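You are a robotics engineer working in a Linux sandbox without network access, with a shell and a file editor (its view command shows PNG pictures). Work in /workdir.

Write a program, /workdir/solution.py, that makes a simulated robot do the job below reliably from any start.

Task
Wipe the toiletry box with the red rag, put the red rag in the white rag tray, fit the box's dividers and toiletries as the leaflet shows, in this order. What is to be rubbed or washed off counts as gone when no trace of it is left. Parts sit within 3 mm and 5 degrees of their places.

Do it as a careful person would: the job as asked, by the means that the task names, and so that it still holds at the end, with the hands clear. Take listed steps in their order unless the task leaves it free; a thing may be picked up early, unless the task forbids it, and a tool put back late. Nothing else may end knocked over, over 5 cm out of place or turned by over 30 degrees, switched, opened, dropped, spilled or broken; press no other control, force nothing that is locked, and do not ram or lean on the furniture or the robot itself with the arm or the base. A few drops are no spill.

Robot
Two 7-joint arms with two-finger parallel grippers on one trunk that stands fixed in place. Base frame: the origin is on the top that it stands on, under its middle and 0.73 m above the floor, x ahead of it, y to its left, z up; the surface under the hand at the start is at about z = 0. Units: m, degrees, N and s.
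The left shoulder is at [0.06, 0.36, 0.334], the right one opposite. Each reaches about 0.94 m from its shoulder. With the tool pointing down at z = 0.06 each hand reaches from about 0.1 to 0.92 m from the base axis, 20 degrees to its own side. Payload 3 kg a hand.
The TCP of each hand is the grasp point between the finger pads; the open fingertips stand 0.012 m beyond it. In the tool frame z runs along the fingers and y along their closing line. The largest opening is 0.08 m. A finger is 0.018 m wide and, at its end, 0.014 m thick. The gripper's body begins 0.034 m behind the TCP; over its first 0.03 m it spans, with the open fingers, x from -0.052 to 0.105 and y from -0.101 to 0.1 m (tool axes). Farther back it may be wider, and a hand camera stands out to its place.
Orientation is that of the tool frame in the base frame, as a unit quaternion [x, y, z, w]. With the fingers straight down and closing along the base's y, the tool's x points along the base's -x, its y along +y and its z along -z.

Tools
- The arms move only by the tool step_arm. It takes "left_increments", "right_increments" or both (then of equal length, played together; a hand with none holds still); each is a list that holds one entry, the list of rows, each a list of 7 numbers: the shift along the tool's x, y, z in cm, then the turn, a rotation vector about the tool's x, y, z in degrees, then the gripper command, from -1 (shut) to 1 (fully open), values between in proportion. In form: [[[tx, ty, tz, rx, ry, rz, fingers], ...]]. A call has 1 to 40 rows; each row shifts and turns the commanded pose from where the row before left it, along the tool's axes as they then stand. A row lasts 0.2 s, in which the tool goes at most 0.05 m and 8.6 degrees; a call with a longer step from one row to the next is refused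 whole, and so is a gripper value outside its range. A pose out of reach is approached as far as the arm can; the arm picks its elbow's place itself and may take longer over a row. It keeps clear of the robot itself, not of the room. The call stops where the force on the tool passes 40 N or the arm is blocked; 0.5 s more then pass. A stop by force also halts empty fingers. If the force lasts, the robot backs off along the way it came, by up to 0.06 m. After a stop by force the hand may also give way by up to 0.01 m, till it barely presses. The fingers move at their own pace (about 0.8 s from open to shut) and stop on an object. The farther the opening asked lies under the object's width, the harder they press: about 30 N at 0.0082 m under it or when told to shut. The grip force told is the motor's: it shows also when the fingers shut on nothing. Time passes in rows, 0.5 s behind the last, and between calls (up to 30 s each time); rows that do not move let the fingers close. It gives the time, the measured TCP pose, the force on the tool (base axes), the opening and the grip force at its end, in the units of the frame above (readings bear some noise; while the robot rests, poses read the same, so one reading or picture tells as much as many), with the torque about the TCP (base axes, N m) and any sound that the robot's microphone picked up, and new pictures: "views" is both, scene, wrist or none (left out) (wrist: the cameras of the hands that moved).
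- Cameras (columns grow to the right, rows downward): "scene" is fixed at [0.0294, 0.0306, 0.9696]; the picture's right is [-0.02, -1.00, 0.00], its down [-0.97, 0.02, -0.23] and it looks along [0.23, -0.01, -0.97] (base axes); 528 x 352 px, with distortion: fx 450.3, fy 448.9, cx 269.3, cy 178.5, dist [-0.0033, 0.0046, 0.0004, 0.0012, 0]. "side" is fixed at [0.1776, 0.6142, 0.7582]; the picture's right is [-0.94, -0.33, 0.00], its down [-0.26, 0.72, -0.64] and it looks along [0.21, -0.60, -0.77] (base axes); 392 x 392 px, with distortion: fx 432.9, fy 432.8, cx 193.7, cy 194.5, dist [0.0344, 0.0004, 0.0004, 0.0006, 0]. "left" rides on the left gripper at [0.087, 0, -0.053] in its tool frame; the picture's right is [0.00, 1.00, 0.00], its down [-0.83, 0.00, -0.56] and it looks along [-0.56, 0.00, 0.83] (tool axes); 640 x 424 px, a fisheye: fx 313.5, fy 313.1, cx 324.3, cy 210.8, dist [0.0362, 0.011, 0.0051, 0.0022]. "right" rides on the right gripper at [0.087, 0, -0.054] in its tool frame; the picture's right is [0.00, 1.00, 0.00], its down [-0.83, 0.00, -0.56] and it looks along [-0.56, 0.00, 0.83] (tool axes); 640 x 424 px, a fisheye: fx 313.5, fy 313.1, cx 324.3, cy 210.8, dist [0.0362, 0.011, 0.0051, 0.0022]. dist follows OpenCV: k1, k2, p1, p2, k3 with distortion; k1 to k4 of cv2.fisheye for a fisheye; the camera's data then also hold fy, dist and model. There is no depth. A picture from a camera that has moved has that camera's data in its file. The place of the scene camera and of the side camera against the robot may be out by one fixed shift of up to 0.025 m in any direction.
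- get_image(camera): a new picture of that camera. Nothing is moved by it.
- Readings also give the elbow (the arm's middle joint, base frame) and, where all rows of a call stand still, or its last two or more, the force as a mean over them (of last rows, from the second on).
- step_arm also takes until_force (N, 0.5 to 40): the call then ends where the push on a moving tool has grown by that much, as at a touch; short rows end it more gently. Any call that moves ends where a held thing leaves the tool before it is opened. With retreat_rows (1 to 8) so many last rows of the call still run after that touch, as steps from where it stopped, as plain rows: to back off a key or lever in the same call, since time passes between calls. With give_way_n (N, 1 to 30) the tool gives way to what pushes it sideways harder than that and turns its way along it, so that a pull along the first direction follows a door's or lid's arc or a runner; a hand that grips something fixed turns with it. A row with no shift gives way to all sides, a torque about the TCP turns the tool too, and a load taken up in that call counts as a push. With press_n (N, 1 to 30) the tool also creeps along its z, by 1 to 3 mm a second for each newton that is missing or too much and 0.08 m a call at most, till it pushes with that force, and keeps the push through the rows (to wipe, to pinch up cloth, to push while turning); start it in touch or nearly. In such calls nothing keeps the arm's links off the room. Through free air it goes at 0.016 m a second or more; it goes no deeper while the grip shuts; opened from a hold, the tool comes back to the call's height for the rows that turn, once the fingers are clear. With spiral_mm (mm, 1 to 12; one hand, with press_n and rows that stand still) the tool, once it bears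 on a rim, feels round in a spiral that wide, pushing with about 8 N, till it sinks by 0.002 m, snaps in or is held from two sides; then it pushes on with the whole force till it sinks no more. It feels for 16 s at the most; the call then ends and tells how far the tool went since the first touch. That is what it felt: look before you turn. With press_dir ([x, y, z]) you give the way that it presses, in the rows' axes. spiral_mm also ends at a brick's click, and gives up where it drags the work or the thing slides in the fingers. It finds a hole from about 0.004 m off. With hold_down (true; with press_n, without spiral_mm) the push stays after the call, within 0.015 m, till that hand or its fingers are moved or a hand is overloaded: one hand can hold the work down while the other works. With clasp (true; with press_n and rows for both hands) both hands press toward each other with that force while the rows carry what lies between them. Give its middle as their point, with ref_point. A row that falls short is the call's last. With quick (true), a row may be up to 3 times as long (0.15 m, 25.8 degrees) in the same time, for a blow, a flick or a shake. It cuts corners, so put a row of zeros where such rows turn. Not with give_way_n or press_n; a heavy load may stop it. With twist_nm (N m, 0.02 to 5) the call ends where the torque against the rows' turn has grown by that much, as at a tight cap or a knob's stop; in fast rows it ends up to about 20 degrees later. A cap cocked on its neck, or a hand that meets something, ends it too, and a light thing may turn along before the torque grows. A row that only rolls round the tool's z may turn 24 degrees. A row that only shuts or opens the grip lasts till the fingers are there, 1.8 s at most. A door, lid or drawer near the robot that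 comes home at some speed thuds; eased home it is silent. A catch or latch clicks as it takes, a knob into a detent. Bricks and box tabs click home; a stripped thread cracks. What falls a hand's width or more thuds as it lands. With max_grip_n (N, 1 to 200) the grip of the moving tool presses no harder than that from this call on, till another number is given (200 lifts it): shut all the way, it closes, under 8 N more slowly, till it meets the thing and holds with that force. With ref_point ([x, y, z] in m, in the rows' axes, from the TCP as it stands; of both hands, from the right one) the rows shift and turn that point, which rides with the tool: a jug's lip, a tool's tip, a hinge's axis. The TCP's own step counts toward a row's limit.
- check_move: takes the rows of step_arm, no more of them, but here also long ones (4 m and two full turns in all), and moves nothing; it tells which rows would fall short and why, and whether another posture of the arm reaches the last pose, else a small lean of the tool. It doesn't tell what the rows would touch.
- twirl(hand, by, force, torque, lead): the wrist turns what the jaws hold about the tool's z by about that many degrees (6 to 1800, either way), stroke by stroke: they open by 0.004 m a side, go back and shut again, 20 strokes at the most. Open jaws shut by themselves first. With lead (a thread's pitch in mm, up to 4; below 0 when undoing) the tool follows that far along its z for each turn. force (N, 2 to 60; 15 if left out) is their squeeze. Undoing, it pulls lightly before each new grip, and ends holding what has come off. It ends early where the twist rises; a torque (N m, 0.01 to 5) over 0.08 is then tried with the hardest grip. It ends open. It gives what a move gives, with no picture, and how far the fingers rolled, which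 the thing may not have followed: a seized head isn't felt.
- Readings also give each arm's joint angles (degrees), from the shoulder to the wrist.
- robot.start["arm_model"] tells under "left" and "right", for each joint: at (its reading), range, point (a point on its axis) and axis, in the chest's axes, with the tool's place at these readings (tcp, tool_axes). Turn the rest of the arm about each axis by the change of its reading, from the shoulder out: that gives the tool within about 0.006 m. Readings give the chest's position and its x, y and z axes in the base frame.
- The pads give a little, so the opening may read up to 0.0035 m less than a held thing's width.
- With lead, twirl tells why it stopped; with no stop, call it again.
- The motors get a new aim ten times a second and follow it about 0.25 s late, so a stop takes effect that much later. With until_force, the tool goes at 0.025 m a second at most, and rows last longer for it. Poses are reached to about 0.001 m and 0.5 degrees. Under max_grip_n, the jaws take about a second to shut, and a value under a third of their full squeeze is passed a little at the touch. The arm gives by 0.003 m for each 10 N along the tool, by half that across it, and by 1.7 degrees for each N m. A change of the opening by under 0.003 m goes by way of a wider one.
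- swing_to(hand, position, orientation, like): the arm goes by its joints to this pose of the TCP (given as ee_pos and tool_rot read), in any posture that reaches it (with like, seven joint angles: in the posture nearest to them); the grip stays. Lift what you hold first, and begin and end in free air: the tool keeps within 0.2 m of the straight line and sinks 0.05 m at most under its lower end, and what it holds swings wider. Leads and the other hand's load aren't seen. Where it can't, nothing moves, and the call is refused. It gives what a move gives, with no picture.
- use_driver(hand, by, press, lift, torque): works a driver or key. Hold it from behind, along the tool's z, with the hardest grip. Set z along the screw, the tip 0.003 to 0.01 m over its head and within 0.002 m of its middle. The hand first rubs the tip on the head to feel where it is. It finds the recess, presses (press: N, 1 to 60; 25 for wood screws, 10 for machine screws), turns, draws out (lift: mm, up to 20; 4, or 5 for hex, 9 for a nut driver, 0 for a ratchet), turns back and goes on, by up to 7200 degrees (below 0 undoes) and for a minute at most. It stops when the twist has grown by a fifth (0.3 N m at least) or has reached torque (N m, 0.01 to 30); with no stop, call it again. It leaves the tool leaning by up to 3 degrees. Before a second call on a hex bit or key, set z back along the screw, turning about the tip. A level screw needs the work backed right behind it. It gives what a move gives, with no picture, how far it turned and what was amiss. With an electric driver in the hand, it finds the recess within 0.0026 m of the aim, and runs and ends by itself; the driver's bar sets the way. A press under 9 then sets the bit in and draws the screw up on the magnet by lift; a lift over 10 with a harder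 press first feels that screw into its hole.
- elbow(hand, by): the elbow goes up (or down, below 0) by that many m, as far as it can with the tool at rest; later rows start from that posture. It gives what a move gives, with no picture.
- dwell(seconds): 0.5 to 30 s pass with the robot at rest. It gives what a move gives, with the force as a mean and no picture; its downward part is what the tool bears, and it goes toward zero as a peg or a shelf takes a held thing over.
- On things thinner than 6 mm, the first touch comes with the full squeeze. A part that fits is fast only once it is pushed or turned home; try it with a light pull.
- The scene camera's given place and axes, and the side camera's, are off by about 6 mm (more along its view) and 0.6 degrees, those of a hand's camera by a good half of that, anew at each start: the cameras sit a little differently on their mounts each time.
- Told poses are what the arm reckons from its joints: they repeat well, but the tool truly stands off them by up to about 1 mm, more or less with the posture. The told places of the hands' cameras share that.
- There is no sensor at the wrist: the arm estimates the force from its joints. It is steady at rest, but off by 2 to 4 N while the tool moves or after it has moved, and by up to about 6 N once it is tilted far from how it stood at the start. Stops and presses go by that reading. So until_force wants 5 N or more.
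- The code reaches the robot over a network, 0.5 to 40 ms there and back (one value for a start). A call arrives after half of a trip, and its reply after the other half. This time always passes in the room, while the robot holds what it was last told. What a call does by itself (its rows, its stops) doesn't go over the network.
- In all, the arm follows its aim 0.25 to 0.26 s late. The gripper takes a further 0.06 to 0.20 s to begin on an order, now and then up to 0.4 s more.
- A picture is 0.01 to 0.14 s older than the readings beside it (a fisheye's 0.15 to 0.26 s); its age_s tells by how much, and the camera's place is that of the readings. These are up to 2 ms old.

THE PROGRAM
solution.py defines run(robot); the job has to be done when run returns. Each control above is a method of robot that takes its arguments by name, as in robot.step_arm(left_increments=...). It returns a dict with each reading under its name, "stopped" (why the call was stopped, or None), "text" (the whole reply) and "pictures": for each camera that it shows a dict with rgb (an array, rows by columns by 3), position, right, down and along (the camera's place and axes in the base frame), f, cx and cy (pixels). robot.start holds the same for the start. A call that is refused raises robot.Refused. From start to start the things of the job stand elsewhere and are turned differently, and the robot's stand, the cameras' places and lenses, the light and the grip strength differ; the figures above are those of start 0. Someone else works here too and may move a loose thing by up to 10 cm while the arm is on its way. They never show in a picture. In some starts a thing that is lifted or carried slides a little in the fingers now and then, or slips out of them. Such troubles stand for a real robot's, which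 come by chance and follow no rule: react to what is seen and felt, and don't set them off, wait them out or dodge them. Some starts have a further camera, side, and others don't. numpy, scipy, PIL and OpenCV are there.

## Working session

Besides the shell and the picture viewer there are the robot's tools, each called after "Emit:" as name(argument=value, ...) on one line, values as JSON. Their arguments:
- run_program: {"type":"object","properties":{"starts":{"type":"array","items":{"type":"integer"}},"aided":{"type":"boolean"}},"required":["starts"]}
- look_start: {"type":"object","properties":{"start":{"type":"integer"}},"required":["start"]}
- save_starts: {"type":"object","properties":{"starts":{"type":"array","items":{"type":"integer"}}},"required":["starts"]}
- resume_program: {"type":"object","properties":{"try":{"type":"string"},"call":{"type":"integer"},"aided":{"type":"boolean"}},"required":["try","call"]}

Start 0 reads:
clock: 0.0
left_ee_pos: [0.5395, 0.1952, 0.3303]
left_tool_rot: [0.0, 1.0, 0.0, 0.0]
left_force: [0.0, 0.0, 0.0]
left_moment: [0.0, 0.0, 0.0]
left_gripper_width: 0.08
left_finger_force: 0.1
left_joint angles: [12.7, -6.8, 6.1, 126.7, 0.8, 60.0, 18.3]
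left_elbow: [0.1011, 0.3421, 0.657]
right_ee_pos: [0.4618, -0.2586, 0.3082]
right_tool_rot: [0.0, 1.0, 0.0, 0.001]
right_force: [0.0, 0.0, 0.0]
right_moment: [0.0, 0.0, 0.0]
right_gripper_width: 0.08
right_finger_force: 0.0
right_joint angles: [5.4, -21.8, 8.4, 145.0, 3.7, 56.5, 11.2]
right_elbow: [0.0169, -0.3519, 0.658]
chest position: [-0.0002, 0.0001, 0.3338]
chest axes: [[1.0, 0.0, 0.0], [0.0, 1.0, 0.0], [0.0, 0.0, 1.0]]
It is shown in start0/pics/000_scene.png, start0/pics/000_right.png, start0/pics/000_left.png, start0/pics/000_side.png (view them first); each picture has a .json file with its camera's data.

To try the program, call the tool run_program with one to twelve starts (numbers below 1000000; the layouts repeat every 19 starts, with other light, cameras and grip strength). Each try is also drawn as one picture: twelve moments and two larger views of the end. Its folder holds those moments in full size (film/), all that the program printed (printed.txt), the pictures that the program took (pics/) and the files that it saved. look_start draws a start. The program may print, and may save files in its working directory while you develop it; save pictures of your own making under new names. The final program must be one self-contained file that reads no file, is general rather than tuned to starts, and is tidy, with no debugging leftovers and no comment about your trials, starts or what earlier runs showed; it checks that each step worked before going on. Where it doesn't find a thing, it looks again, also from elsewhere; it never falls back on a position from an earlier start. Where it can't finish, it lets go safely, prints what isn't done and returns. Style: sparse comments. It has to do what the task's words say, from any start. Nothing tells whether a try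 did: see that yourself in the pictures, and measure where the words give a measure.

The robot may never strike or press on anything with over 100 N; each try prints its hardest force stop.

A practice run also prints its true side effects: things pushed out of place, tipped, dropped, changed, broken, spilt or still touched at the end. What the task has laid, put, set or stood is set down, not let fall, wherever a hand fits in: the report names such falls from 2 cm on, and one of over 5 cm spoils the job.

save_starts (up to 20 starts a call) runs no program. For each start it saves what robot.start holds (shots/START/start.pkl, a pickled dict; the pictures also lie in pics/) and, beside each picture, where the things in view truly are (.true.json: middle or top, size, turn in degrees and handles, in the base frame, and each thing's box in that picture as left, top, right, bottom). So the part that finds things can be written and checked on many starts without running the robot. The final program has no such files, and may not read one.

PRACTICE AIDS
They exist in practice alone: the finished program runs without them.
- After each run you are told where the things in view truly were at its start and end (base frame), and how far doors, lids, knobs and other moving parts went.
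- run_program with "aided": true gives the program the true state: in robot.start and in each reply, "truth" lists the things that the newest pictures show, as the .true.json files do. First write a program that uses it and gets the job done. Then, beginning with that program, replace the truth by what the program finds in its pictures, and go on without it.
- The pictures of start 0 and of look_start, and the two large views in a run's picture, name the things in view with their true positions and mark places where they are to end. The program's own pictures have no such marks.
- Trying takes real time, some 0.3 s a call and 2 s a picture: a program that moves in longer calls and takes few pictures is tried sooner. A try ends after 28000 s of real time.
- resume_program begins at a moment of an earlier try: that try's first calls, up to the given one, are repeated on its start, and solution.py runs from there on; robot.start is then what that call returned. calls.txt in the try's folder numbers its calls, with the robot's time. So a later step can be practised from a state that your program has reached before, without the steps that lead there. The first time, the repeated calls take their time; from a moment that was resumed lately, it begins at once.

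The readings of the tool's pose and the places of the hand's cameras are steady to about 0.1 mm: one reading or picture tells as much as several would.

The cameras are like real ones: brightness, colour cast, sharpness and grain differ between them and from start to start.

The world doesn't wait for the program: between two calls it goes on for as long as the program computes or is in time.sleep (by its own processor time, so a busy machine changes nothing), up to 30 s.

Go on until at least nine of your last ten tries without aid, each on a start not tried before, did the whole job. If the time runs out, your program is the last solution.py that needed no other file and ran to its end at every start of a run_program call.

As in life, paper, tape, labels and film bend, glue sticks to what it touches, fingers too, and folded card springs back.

```bash
cd /workdir; ls -laR . | head -50; for f in start0/pics/*.json; do echo $f; cat $f; echo; done; nproc; free -g; python3 -V; pip list 2>/dev/null
```

```text
.:
total 16
drwxr-xr-x  4 agent agent 4096 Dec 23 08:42 .
drwxr-xr-x 22 root  root  4096 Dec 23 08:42 ..
drwxr-xr-x  2 agent agent 4096 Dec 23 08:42 pics
drwxr-xr-x  3 agent agent 4096 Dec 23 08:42 start0

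./pics:
total 8
drwxr-xr-x 2 agent agent 4096 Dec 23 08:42 .
drwxr-xr-x 4 agent agent 4096 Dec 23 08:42 ..

./start0:
total 12
drwxr-xr-x 3 agent agent 4096 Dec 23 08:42 .
drwxr-xr-x 4 agent agent 4096 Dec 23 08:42 ..
drwxr-xr-x 2 agent agent 4096 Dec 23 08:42 pics

./start0/pics:
total 1272
drwxr-xr-x 2 agent agent   4096 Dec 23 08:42 .
drwxr-xr-x 3 agent agent   4096 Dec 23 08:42 ..
-rw-r--r-- 1 agent agent    268 Jan  1  1970 000_left.json
-rw-r--r-- 1 agent agent 370884 Jan  1  1970 000_left.png
-rw-r--r-- 1 agent agent    271 Jan  1  1970 000_right.json
-rw-r--r-- 1 agent agent 349888 Jan  1  1970 000_right.png
-rw-r--r-- 1 agent agent    276 Jan  1  1970 000_scene.json
-rw-r--r-- 1 agent agent 301840 Jan  1  1970 000_scene.png
-rw-r--r-- 1 agent agent    276 Jan  1  1970 000_side.json
-rw-r--r-- 1 agent agent 248562 Jan  1  1970 000_side.png
start0/pics/000_left.json
{"position": [0.4524, 0.1969, 0.3818], "right": [0.0005, 1.0, -0.0015], "down": [0.826, 0.0004, 0.5635], "along": [0.5635, -0.0015, -0.826], "f": 313.5, "cx": 324.3, "cy": 210.8, "fy": 313.1, "dist": [0.0362, 0.011, 0.0051, 0.0022], "model": "fisheye", "age_s": 0.217}
start0/pics/000_right.json
{"position": [0.3739, -0.2582, 0.3608], "right": [0.0003, 1.0, -0.0013], "down": [0.8258, 0.0005, 0.5639], "along": [0.5639, -0.0013, -0.8258], "f": 313.5, "cx": 324.3, "cy": 210.8, "fy": 313.1, "dist": [0.0362, 0.011, 0.0051, 0.0022], "model": "fisheye", "age_s": 0.185}
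start0/pics/000_scene.json
{"position": [0.0294, 0.0306, 0.9696], "right": [-0.0227, -0.9997, 0.0], "down": [-0.972, 0.0221, -0.2338], "along": [0.2338, -0.0053, -0.9723], "f": 450.3, "cx": 269.3, "cy": 178.5, "fy": 448.9, "dist": [-0.0033, 0.0046, 0.0004, 0.0012, 0], "model": "radial", "age_s": 0.094}
start0/pics/000_side.json
{"position": [0.1776, 0.6142, 0.7582], "right": [-0.9429, -0.3332, 0.0], "down": [-0.2559, 0.7242, -0.6403], "along": [0.2133, -0.6037, -0.7681], "f": 432.9, "cx": 193.7, "cy": 194.5, "fy": 432.8, "dist": [0.0344, 0.0004, 0.0004, 0.0006, 0], "model": "radial", "age_s": 0.096}
2
               total        used        free      shared  buff/cache   available
Mem:               3           0           3           0           0           3
Swap:              0           0           0
Python 3.13.15
```

View /workdir/start0/pics/000_scene.png

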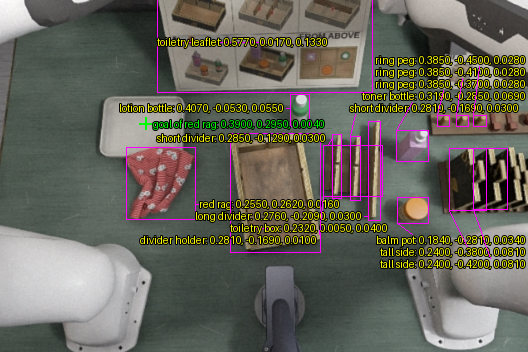

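View /workdir/start0/pics/000_right.png

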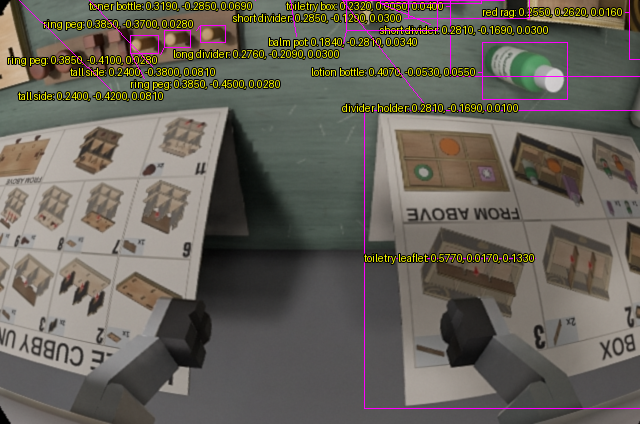

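View /workdir/start0/pics/000_left.png

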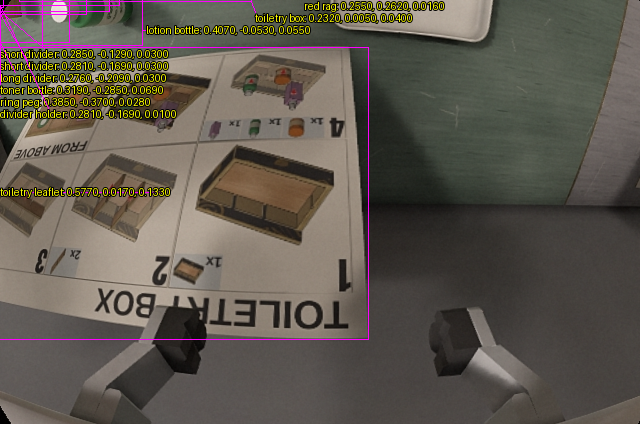

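View /workdir/start0/pics/000_side.png

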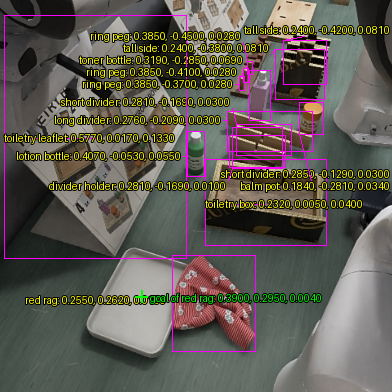

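Emit:
save_starts(starts=[0,1,2,3,4,5,6,7,8,9,10,11,12,13,14,15,16,17,18])

```text
shots/0: start.pkl, pics/000_scene.true.json, pics/000_right.true.json, pics/000_left.true.json, pics/000_side.true.json
shots/1: start.pkl, pics/000_scene.true.json, pics/000_right.true.json, pics/000_left.true.json, pics/000_side.true.json
shots/2: start.pkl, pics/000_scene.true.json, pics/000_right.true.json, pics/000_left.true.json, pics/000_side.true.json
shots/3: start.pkl, pics/000_scene.true.json, pics/000_right.true.json, pics/000_left.true.json, pics/000_side.true.json
shots/4: start.pkl, pics/000_scene.true.json, pics/000_right.true.json, pics/000_left.true.json, pics/000_side.true.json
shots/5: start.pkl, pics/000_scene.true.json, pics/000_right.true.json, pics/000_left.true.json, pics/000_side.true.json
shots/6: start.pkl, pics/000_scene.true.json, pics/000_right.true.json, pics/000_left.true.json, pics/000_side.true.json
shots/7: start.pkl, pics/000_scene.true.json, pics/000_right.true.json, pics/000_left.true.json, pics/000_side.true.json
shots/8: start.pkl, pics/000_scene.true.json, pics/000_right.true.json, pics/000_left.true.json, pics/000_side.true.json
shots/9: start.pkl, pics/000_scene.true.json, pics/000_right.true.json, pics/000_left.true.json, pics/000_side.true.json
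shots/10: start.pkl, pics/000_scene.true.json, pics/000_right.true.json, pics/000_left.true.json, pics/000_side.true.json
shots/11: start.pkl, pics/000_scene.true.json, pics/000_right.true.json, pics/000_left.true.json, pics/000_side.true.json
shots/12: start.pkl, pics/000_scene.true.json, pics/000_right.true.json, pics/000_left.true.json, pics/000_side.true.json
shots/13: start.pkl, pics/000_scene.true.json, pics/000_right.true.json, pics/000_left.true.json, pics/000_side.true.json
shots/14: start.pkl, pics/000_scene.true.json, pics/000_right.true.json, pics/000_left.true.json, pics/000_side.true.json
shots/15: start.pkl, pics/000_scene.true.json, pics/000_right.true.json, pics/000_left.true.json, pics/000_side.true.json
shots/16: start.pkl, pics/000_scene.true.json, pics/000_right.true.json, pics/000_left.true.json, pics/000_side.true.json
shots/17: start.pkl, pics/000_scene.true.json, pics/000_right.true.json, pics/000_left.true.json, pics/000_side.true.json
shots/18: start.pkl, pics/000_scene.true.json, pics/000_right.true.json, pics/000_left.true.json, pics/000_side.true.json
```

```bash
cd /workdir; python3 -c "
import numpy, scipy, cv2, PIL
print(numpy.__version__, scipy.__version__, cv2.__version__, PIL.__version__)
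"; python3 -c "import matplotlib" ; python3 -c "import sklearn"; python3 -c "import torch"; python3 -c "import numba"; which gcc g++ cc; ls shots shots/0 pics | head -50
```

```text
2.3.5 1.16.1 4.12.0 12.3.0
pics:

shots:
0
1
10
11
12
13
14
15
16
17
18
2
3
4
5
6
7
8
9

shots/0:
pics
start.pklTraceback (most recent call last):
  File "<string>", line 1, in <module>
    import matplotlib
ModuleNotFoundError: No module named 'matplotlib'
Traceback (most recent call last):
  File "<string>", line 1, in <module>
    import sklearn
ModuleNotFoundError: No module named 'sklearn'
Traceback (most recent call last):
  File "<string>", line 1, in <module>
    import torch
ModuleNotFoundError: No module named 'torch'
Traceback (most recent call last):
  File "<string>", line 1, in <module>
    import numba
ModuleNotFoundError: No module named 'numba'
which: no gcc in (/usr/local/sbin:/usr/local/bin:/usr/sbin:/usr/bin:/sbin:/bin)
which: no g++ in (/usr/local/sbin:/usr/local/bin:/usr/sbin:/usr/bin:/sbin:/bin)
which: no cc in (/usr/local/sbin:/usr/local/bin:/usr/sbin:/usr/bin:/sbin:/bin)
```

```bash
cd /workdir; ls shots/0/pics; cat shots/0/pics/000_scene.true.json; echo; python3 -c "
import pickle, numpy as np
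d=pickle.load(open('shots/0/start.pkl','rb'))
for k,v in d.items():
    if k=='pictures':
        for c,p in v.items():
            print(c,{kk:(vv.shape if hasattr(vv,'shape') and vv.ndim==3 else vv) for kk,vv in p.items()})
    else: print(k, repr(v))
"
```

```text
000_left.json
000_left.png
000_left.true.json
000_right.json
000_right.png
000_right.true.json
000_scene.json
000_scene.png
000_scene.true.json
000_side.json
000_side.png
000_side.true.json
{"time_s": 0.0, "things": [{"name": "red rag", "centre": [0.255, 0.262, 0.016], "corners": [[0.189, 0.319, 0.001], [0.201, 0.241, 0.002], [0.317, 0.179, 0.001], [0.32, 0.325, 0.018]], "top_z": 0.033, "own_corners": [[0.189, 0.319, 0.001], [0.195, 0.27, 0.001], [0.317, 0.179, 0.001], [0.317, 0.321, 0.003]], "lies_open": 0.42, "box": [126, 147, 195, 219]}, {"name": "toiletry box", "centre": [0.232, 0.005, 0.04], "size": [0.23, 0.15, 0.08], "yaw": 8.0, "tilt": 0, "foot_top_z": [0.0, 0.08], "box": [230, 133, 320, 252]}, {"name": "white rag tray", "top": [0.39, 0.295, 0.004], "size": [0.168, 0.128], "yaw": -91.0}, {"name": "short divider", "centre": [0.285, -0.129, 0.03], "size": [0.131, 0.006, 0.044], "yaw": -7.0, "tilt": 0, "foot_top_z": [0.008, 0.052], "box": [332, 134, 341, 198]}, {"name": "short divider", "centre": [0.281, -0.169, 0.03], "size": [0.131, 0.006, 0.044], "yaw": -7.0, "tilt": 0, "foot_top_z": [0.008, 0.052], "box": [350, 136, 360, 200]}, {"name": "long divider", "centre": [0.276, -0.209, 0.03], "size": [0.211, 0.006, 0.044], "yaw": -7.0, "tilt": 0, "foot_top_z": [0.008, 0.052], "box": [368, 121, 380, 220]}, {"name": "toner bottle", "centre": [0.319, -0.285, 0.069], "size": [0.035, 0.035, 0.138], "yaw": 85.0, "tilt": 0, "foot_top_z": [0.0, 0.138], "box": [396, 130, 428, 161]}, {"name": "lotion bottle", "centre":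 [0.407, -0.053, 0.055], "size": [0.038, 0.038, 0.11], "yaw": 87.0, "tilt": 0, "foot_top_z": [0.0, 0.11], "box": [290, 94, 309, 126]}, {"name": "balm pot", "centre": [0.184, -0.281, 0.034], "size": [0.046, 0.046, 0.068], "yaw": -88.0, "tilt": 0, "foot_top_z": [0.0, 0.068], "box": [397, 197, 428, 223]}, {"name": "toiletry leaflet", "centre": [0.577, 0.017, 0.133], "size": [0.42, 0.193, 0.265], "yaw": -90.0, "tilt": 0, "foot_top_z": [0.0, 0.265], "box": [157, -4, 372, 92]}, {"name": "ring peg", "centre": [0.385, -0.37, 0.028], "size": [0.013, 0.013, 0.044], "yaw": -90.0, "tilt": 0, "foot_top_z": [0.006, 0.05], "box": [437, 115, 449, 126]}, {"name": "ring peg", "centre": [0.385, -0.41, 0.028], "size": [0.013, 0.013, 0.044], "yaw": -90.0, "tilt": 0, "foot_top_z": [0.006, 0.05], "box": [456, 115, 468, 126]}, {"name": "tall side", "centre": [0.24, -0.38, 0.081], "size": [0.105, 0.009, 0.145], "yaw": 0.0, "tilt": 0, "foot_top_z": [0.008, 0.153], "box": [449, 148, 486, 210]}, {"name": "ring peg", "centre": [0.385, -0.45, 0.028], "size": [0.013, 0.013, 0.044], "yaw": -90.0, "tilt": 0, "foot_top_z": [0.006, 0.05], "box": [473, 115, 486, 126]}, {"name": "tall side", "centre": [0.24, -0.42, 0.081], "size": [0.105, 0.009, 0.145], "yaw": 0.0, "tilt": 0, "foot_top_z": [0.008, 0.153], "box": [473, 148, 507, 209]}, {"name": "divider holder", "centre": [0.281, -0.169, 0.01], "size": [0.1, 0.124, 0.02], "yaw": -7.0, "tilt": 0, "foot_top_z": [0.0, 0.02], "box": [323, 145, 382, 196]}]}
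stopped None
text 'clock: 0.0\nleft_ee_pos: [0.5395, 0.1952, 0.3303]\nleft_tool_rot: [0.0, 1.0, 0.0, 0.0]\nleft_force: [0.0, 0.0, 0.0]\nleft_moment: [0.0, 0.0, 0.0]\nleft_gripper_width: 0.08\nleft_finger_force: 0.1\nleft_joint angles: [12.7, -6.8, 6.1, 126.7, 0.8, 60.0, 18.3]\nleft_elbow: [0.1011, 0.3421, 0.657]\nright_ee_pos: [0.4618, -0.2586, 0.3082]\nright_tool_rot: [0.0, 1.0, 0.0, 0.001]\nright_force: [0.0, 0.0, 0.0]\nright_moment: [0.0, 0.0, 0.0]\nright_gripper_width: 0.08\nright_finger_force: 0.0\nright_joint angles: [5.4, -21.8, 8.4, 145.0, 3.7, 56.5, 11.2]\nright_elbow: [0.0169, -0.3519, 0.658]\nchest position: [-0.0002, 0.0001, 0.3338]\nchest axes: [[1.0, 0.0, 0.0], [0.0, 1.0, 0.0], [0.0, 0.0, 1.0]]'
clock 0.0
left_ee_pos [0.5395, 0.1952, 0.3303]
left_tool_rot [0.0, 1.0, 0.0, 0.0]
left_force [0.0, 0.0, 0.0]
left_moment [0.0, 0.0, 0.0]
left_gripper_width 0.08
left_finger_force 0.1
left_joint angles [12.7, -6.8, 6.1, 126.7, 0.8, 60.0, 18.3]
left_elbow [0.1011, 0.3421, 0.657]
right_ee_pos [0.4618, -0.2586, 0.3082]
right_tool_rot [0.0, 1.0, 0.0, 0.001]
right_force [0.0, 0.0, 0.0]
right_moment [0.0, 0.0, 0.0]
right_gripper_width 0.08
right_finger_force 0.0
right_joint angles [5.4, -21.8, 8.4, 145.0, 3.7, 56.5, 11.2]
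right_elbow [0.0169, -0.3519, 0.658]
chest position [-0.0002, 0.0001, 0.3338]
chest axes [[1.0, 0.0, 0.0], [0.0, 1.0, 0.0], [0.0, 0.0, 1.0]]
scene {'position': array([0.0294, 0.0306, 0.9696]), 'right': array([-0.0227, -0.9997,  0.    ]), 'down': array([-0.972 ,  0.0221, -0.2338]), 'along': array([ 0.2338, -0.0053, -0.9723]), 'f': 450.3, 'cx': 269.3, 'cy': 178.5, 'fy': 448.9, 'dist': array([-0.0033,  0.0046,  0.0004,  0.0012,  0.    ]), 'model': 'radial', 'age_s': 0.094, 'rgb': (352, 528, 3)}
right {'position': array([ 0.3739, -0.2582,  0.3608]), 'right': array([ 3.0e-04,  1.0e+00, -1.3e-03]), 'down': array([8.258e-01, 5.000e-04, 5.639e-01]), 'along': array([ 0.5639, -0.0013, -0.8258]), 'f': 313.5, 'cx': 324.3, 'cy': 210.8, 'fy': 313.1, 'dist': array([0.0362, 0.011 , 0.0051, 0.0022]), 'model': 'fisheye', 'age_s': 0.185, 'rgb': (424, 640, 3)}
left {'position': array([0.4524, 0.1969, 0.3818]), 'right': array([ 5.0e-04,  1.0e+00, -1.5e-03]), 'down': array([8.260e-01, 4.000e-04, 5.635e-01]), 'along': array([ 0.5635, -0.0015, -0.826 ]), 'f': 313.5, 'cx': 324.3, 'cy': 210.8, 'fy': 313.1, 'dist': array([0.0362, 0.011 , 0.0051, 0.0022]), 'model': 'fisheye', 'age_s': 0.217, 'rgb': (424, 640, 3)}
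side {'position': array([0.1776, 0.6142, 0.7582]), 'right': array([-0.9429, -0.3332,  0.    ]), 'down': array([-0.2559,  0.7242, -0.6403]), 'along': array([ 0.2133, -0.6037, -0.7681]), 'f': 432.9, 'cx': 193.7, 'cy': 194.5, 'fy': 432.8, 'dist': array([0.0344, 0.0004, 0.0004, 0.0006, 0.    ]), 'model': 'radial', 'age_s': 0.096, 'rgb': (392, 392, 3)}
arm_model {'left': {'at': [12.7, -6.76, 6.08, 126.69, 0.82, 59.98, 18.3], 'range': [[-164.0, 164.0], [-99.0, 99.0], [-164.0, 164.0], [6.0, 174.0], [-164.0, 164.0], [-33.0, 179.0], [-209.0, 119.0]], 'point': [[0.06, 0.36, 0.0], [0.06, 0.36, 0.0], [0.0237, 0.3682, 0.3138], [0.1013, 0.3417, 0.3235], [0.4558, 0.2231, 0.2031], [0.4558, 0.2231, 0.2031], [0.5394, 0.1954, 0.0962]], 'axis': [[0.0, 0.0, -1.0], [0.2199, 0.9755, 0.0], [0.1148, -0.0259, -0.9931], [0.3212, 0.9469, 0.0125], [-0.8223, 0.2724, 0.4996], [0.3144, 0.9493, 0.0], [-0.0009, 0.0003, 1.0]], 'slides': [False, False, False, False, False, False, False], 'tcp': [0.5395, 0.1953, -0.0038], 'tool_axes': [[-1.0, 0.0005, -0.0009], [0.0005, 1.0, -0.0003], [0.0009, -0.0003, -1.0]]}, 'right': {'at': [5.41, -21.82, 8.42, 145.05, 3.72, 56.53, 11.2], 'range': [[-164.0, 164.0], [-99.0, 99.0], [-164.0, 164.0], [6.0, 174.0], [-164.0, 164.0], [-33.0, 179.0], [-209.0, 119.0]], 'point': [[0.06, -0.36, 0.0], [0.06, -0.36, 0.0], [-0.0569, -0.3711, 0.2934], [0.0174, -0.3519, 0.3237], [0.3753, -0.2757, 0.1812], [0.3753, -0.2757, 0.1812], [0.4618, -0.2586, 0.0743]], 'axis': [[0.0, 0.0, 1.0], [-0.0943, 0.9955, 0.0], [-0.37, -0.035, 0.9284], [-0.2287, 0.972, -0.0544], [0.8191, 0.1619, -0.5503], [-0.1941, 0.981, -0.0003], [0.0014, 0.0, -1.0]], 'slides': [False, False, False, False, False, False, False], 'tcp': [0.4619, -0.2586, -0.0257], 'tool_axes': [[-1.0, 0.0001, -0.0014], [0.0001, 1.0, 0.0], [0.0014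, 0.0, -1.0]]}}
```

```bash
cd /workdir; mkdir -p v; python3 -c "
import pickle, numpy as np, cv2
ims=[]
for s in range(19):
    d=pickle.load(open(f'shots/{s}/start.pkl','rb'))
    im=d['pictures']['scene']['rgb'][:,:,::-1].copy()
    print(s, im.shape, list(d['pictures']))
    im=cv2.resize(im,(528,352))
    cv2.putText(im,str(s),(5,20),0,0.7,(0,255,255),2)
    ims.append(im)
ims.append(ims[0]*0)
for k in range(0,20,6):
    g=(ims[k:k+6]+[ims[-1]]*6)[:6]
    cv2.imwrite(f'v/scenes{k//6}.png',np.vstack([np.hstack(g[:3]),np.hstack(g[3:])]))
"
```

```text
0 (352, 528, 3) ['scene', 'right', 'left', 'side']
1 (352, 528, 3) ['scene', 'right', 'left', 'side']
2 (352, 528, 3) ['scene', 'right', 'left', 'side']
3 (352, 528, 3) ['scene', 'right', 'left', 'side']
4 (352, 528, 3) ['scene', 'right', 'left', 'side']
5 (352, 528, 3) ['scene', 'right', 'left', 'side']
6 (352, 528, 3) ['scene', 'right', 'left', 'side']
7 (352, 528, 3) ['scene', 'right', 'left', 'side']
8 (352, 528, 3) ['scene', 'right', 'left', 'side']
9 (352, 528, 3) ['scene', 'right', 'left', 'side']
10 (352, 528, 3) ['scene', 'right', 'left', 'side']
11 (352, 528, 3) ['scene', 'right', 'left', 'side']
12 (352, 528, 3) ['scene', 'right', 'left', 'side']
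13 (352, 528, 3) ['scene', 'right', 'left', 'side']
14 (352, 528, 3) ['scene', 'right', 'left', 'side']
15 (352, 528, 3) ['scene', 'right', 'left', 'side']
16 (352, 528, 3) ['scene', 'right', 'left', 'side']
17 (352, 528, 3) ['scene', 'right', 'left', 'side']
18 (352, 528, 3) ['scene', 'right', 'left', 'side']
```

View /workdir/v/scenes0.png

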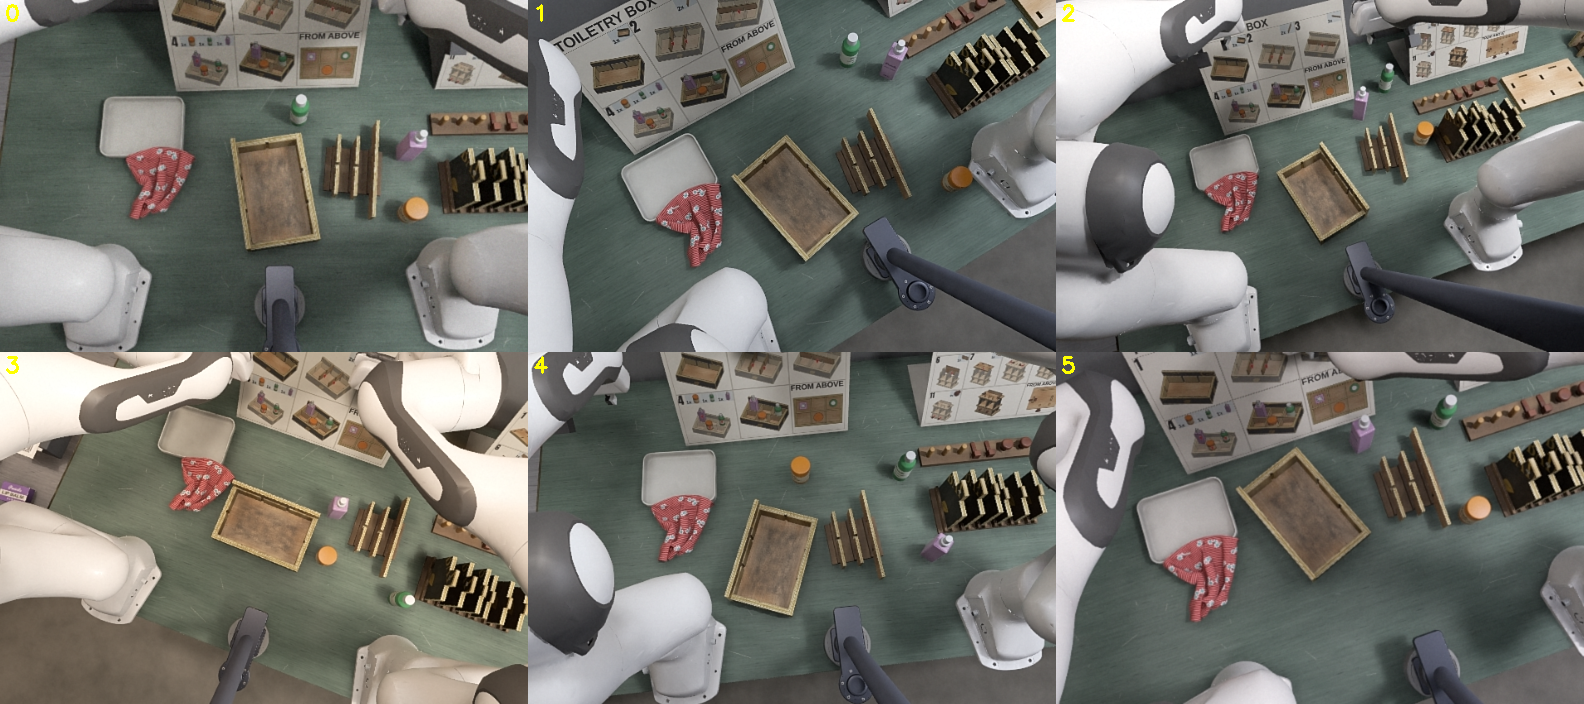

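View /workdir/v/scenes1.png

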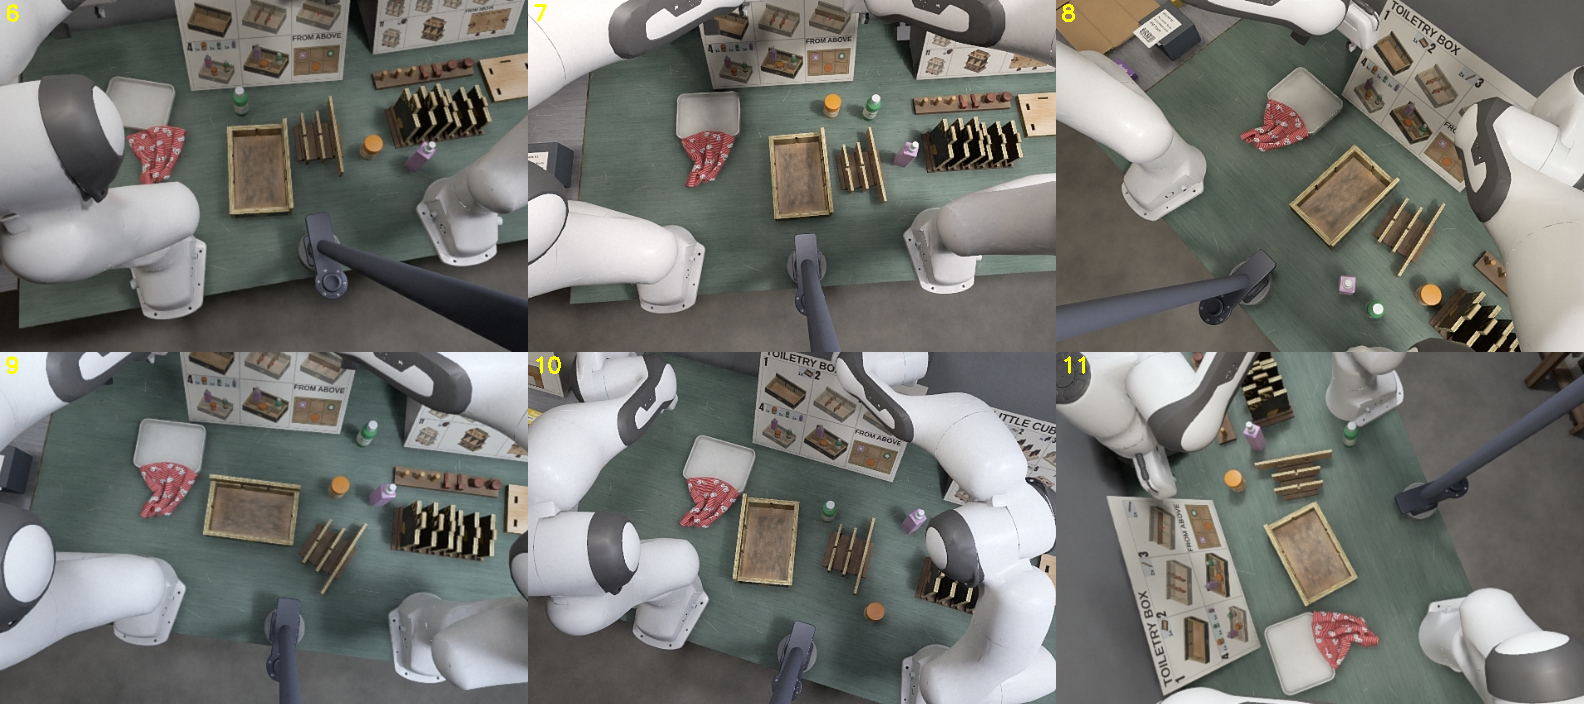

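View /workdir/v/scenes2.png

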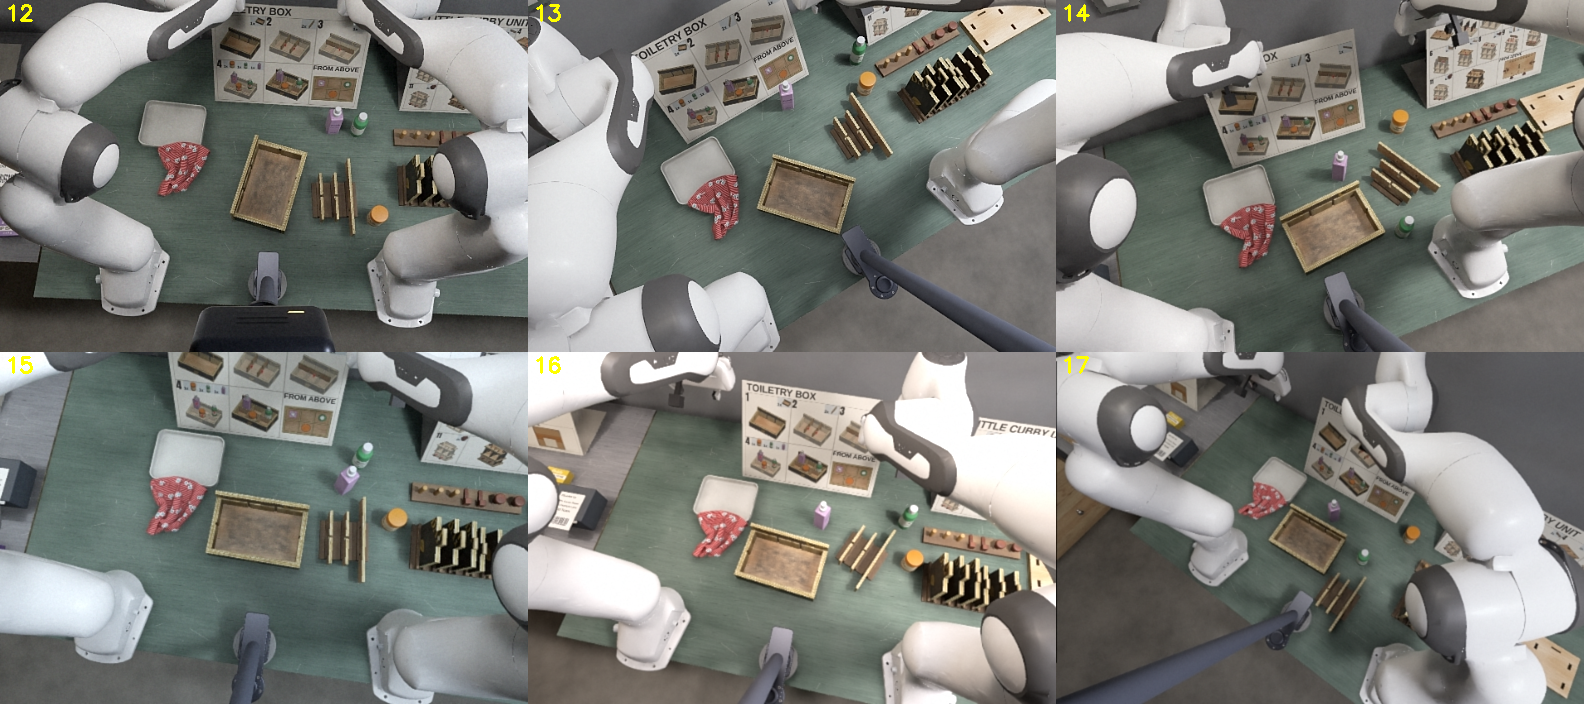

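```bash
cd /workdir; python3 -c "
import json,pickle
for s in range(19):
    d=pickle.load(open(f'shots/{s}/start.pkl','rb'))
    print('==',s,d['left_ee_pos'],d['right_ee_pos'],d['chest position'], d['pictures']['scene']['position'])
    T={}
    for c in ['scene','side','left','right']:
        for t in json.load(open(f'shots/{s}/pics/000_{c}.true.json'))['things']:
            T[(t['name'],tuple(t.get('centre',t.get('top'))))]=t
    o=[]
    for k,t in T.items():
        if any(w in t['name'] for w in ['rag','toilet','divider','bottle','pot']):
            print('  ',t['name'],k[1],t.get('size'),t.get('yaw'), t.get('top_z',''),t.get('lies_open',''))
        else: o.append(t['name'])
    print('   others',set(o))
" > v/layouts.txt; head -75 v/layouts.txt
```

```text
== 0 [0.5395, 0.1952, 0.3303] [0.4618, -0.2586, 0.3082] [-0.0002, 0.0001, 0.3338] [0.0294 0.0306 0.9696]
   red rag (0.255, 0.262, 0.016) None None 0.033 0.42
   toiletry box (0.232, 0.005, 0.04) [0.23, 0.15, 0.08] 8.0  
   white rag tray (0.39, 0.295, 0.004) [0.168, 0.128] -91.0  
   short divider (0.285, -0.129, 0.03) [0.131, 0.006, 0.044] -7.0  
   short divider (0.281, -0.169, 0.03) [0.131, 0.006, 0.044] -7.0  
   long divider (0.276, -0.209, 0.03) [0.211, 0.006, 0.044] -7.0  
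   toner bottle (0.319, -0.285, 0.069) [0.035, 0.035, 0.138] 85.0  
   lotion bottle (0.407, -0.053, 0.055) [0.038, 0.038, 0.11] 87.0  
   balm pot (0.184, -0.281, 0.034) [0.046, 0.046, 0.068] -88.0  
   toiletry leaflet (0.577, 0.017, 0.133) [0.42, 0.193, 0.265] -90.0  
   divider holder (0.281, -0.169, 0.01) [0.1, 0.124, 0.02] -7.0  
   others {'tall side', 'ring peg'}
== 1 [0.4688, 0.4241, 0.3052] [0.5904, -0.1286, 0.3015] [-0.0002, -0.0002, 0.3338] [0.067  0.1752 0.9957]
   red rag (0.255, 0.312, 0.017) None None 0.033 0.43
   toiletry box (0.203, 0.1, 0.04) [0.23, 0.15, 0.08] 11.0  
   white rag tray (0.385, 0.315, 0.004) [0.168, 0.128] -90.0  
   short divider (0.197, -0.045, 0.03) [0.131, 0.006, 0.044] -9.0  
   short divider (0.191, -0.084, 0.03) [0.131, 0.006, 0.044] -9.0  
   long divider (0.185, -0.124, 0.03) [0.211, 0.006, 0.044] -9.0  
   toner bottle (0.357, -0.242, 0.069) [0.035, 0.035, 0.138] -148.0  
   lotion bottle (0.43, -0.174, 0.055) [0.038, 0.038, 0.11] -163.0  
   balm pot (0.061, -0.218, 0.034) [0.046, 0.046, 0.068] 136.0  
   white rag tray (0.385, 0.315, 0.013) [0.18, 0.14, 0.025] -90.0  
   toiletry leaflet (0.571, 0.152, 0.133) [0.42, 0.193, 0.265] -90.0  
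   others {'light switch rocker', 'ring peg'}
== 2 [0.541, 0.2011, 0.347] [0.4703, -0.2198, 0.3268] [0.0, -0.0001, 0.3339] [-0.0987  0.1535  0.9981]
   red rag (0.306, 0.261, 0.017) None None 0.033 0.42
   toiletry box (0.248, 0.027, 0.04) [0.23, 0.15, 0.08] -167.0  
   white rag tray (0.438, 0.26, 0.004) [0.168, 0.128] -90.0  
   short divider (0.329, -0.151, 0.03) [0.131, 0.006, 0.044] -10.0  
   short divider (0.322, -0.19, 0.03) [0.131, 0.006, 0.044] -10.0  
   long divider (0.315, -0.23, 0.03) [0.211, 0.006, 0.044] -10.0  
   toner bottle (0.471, -0.172, 0.069) [0.035, 0.035, 0.138] 147.0  
   lotion bottle (0.539, -0.286, 0.055) [0.038, 0.038, 0.11] -116.0  
   balm pot (0.33, -0.317, 0.034) [0.046, 0.046, 0.068] -3.0  
   toiletry leaflet (0.629, 0.03, 0.133) [0.42, 0.193, 0.265] -90.0  
   divider holder (0.322, -0.19, 0.01) [0.1, 0.124, 0.02] -10.0  
   white rag tray (0.438, 0.26, 0.013) [0.18, 0.14, 0.025] -90.0  
   others {'tall side', 'ring peg'}
== 3 [0.4897, 0.2644, 0.2876] [0.5321, -0.1129, 0.317] [-0.0001, -0.0001, 0.334] [ 0.1251 -0.0214  1.0315]
   red rag (0.305, 0.262, 0.016) None None 0.033 0.42
   toiletry box (0.268, 0.056, 0.04) [0.23, 0.15, 0.08] -92.0  
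   white rag tray (0.441, 0.318, 0.004) [0.168, 0.128] -87.0  
   short divider (0.356, -0.178, 0.03) [0.131, 0.006, 0.044] 1.0  
   short divider (0.356, -0.218, 0.03) [0.131, 0.006, 0.044] 1.0  
   long divider (0.357, -0.258, 0.03) [0.211, 0.006, 0.044] 1.0  
   toner bottle (0.374, -0.097, 0.069) [0.035, 0.035, 0.138] 11.0  
   lotion bottle (0.214, -0.315, 0.055) [0.038, 0.038, 0.11] -128.0  
   balm pot (0.251, -0.111, 0.034) [0.046, 0.046, 0.068] 14.0  
   toiletry leaflet (0.629, 0.03, 0.133) [0.42, 0.193, 0.265] -90.0  
   white rag tray (0.441, 0.318, 0.013) [0.18, 0.14, 0.025] -87.0  
   divider holder (0.356, -0.218, 0.01) [0.1, 0.124, 0.02] 1.0  
   others {'tall side', 'ring peg'}
== 4 [0.4906, 0.4595, 0.2921] [0.5547, 0.0733, 0.3636] [-0.0001, -0.0, 0.334] [-0.0088  0.1119  1.005 ]
   red rag (0.306, 0.362, 0.016) None None 0.033 0.42
   toiletry box (0.205, 0.142, 0.04) [0.23, 0.15, 0.08] -21.0  
   white rag tray (0.44, 0.357, 0.004) [0.168, 0.128] -92.0  
   short divider (0.234, -0.012, 0.03) [0.131, 0.006, 0.044] 4.0  
   short divider (0.237, -0.052, 0.03) [0.131, 0.006, 0.044] 4.0  
   long divider (0.24, -0.092, 0.03) [0.211, 0.006, 0.044] 4.0  
   toner bottle (0.187, -0.229, 0.069) [0.035, 0.035, 0.138] 48.0  
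   lotion bottle (0.396, -0.194, 0.055) [0.038, 0.038, 0.11] 121.0  
   balm pot (0.419, 0.057, 0.034) [0.046, 0.046, 0.068] -70.0  
   toiletry leaflet (0.629, 0.131, 0.133) [0.42, 0.193, 0.265] -90.0  
   white rag tray (0.44, 0.357, 0.013) [0.18, 0.14, 0.025] -92.0  
   others set()
== 5 [0.5182, 0.4273, 0.2709] [0.5744, -0.0058, 0.2584] [0.0001, -0.0, 0.3341] [0.1678 0.1593 0.9842]
   red rag (0.305, 0.362, 0.017) None None 0.033 0.43
   toiletry box (0.366, 0.135, 0.04) [0.23, 0.15, 0.08] 21.0  
   white rag tray (0.435, 0.365, 0.004) [0.168, 0.128] -90.0  
   short divider (0.358, -0.051, 0.03) [0.131, 0.006, 0.044] -1.0  
   short divider (0.357, -0.091, 0.03) [0.131, 0.006, 0.044] -1.0  
   long divider (0.356, -0.131, 0.03) [0.211, 0.006, 0.044] -1.0  
   toner bottle (0.48, -0.026, 0.069) [0.035, 0.035, 0.138] -172.0  
```

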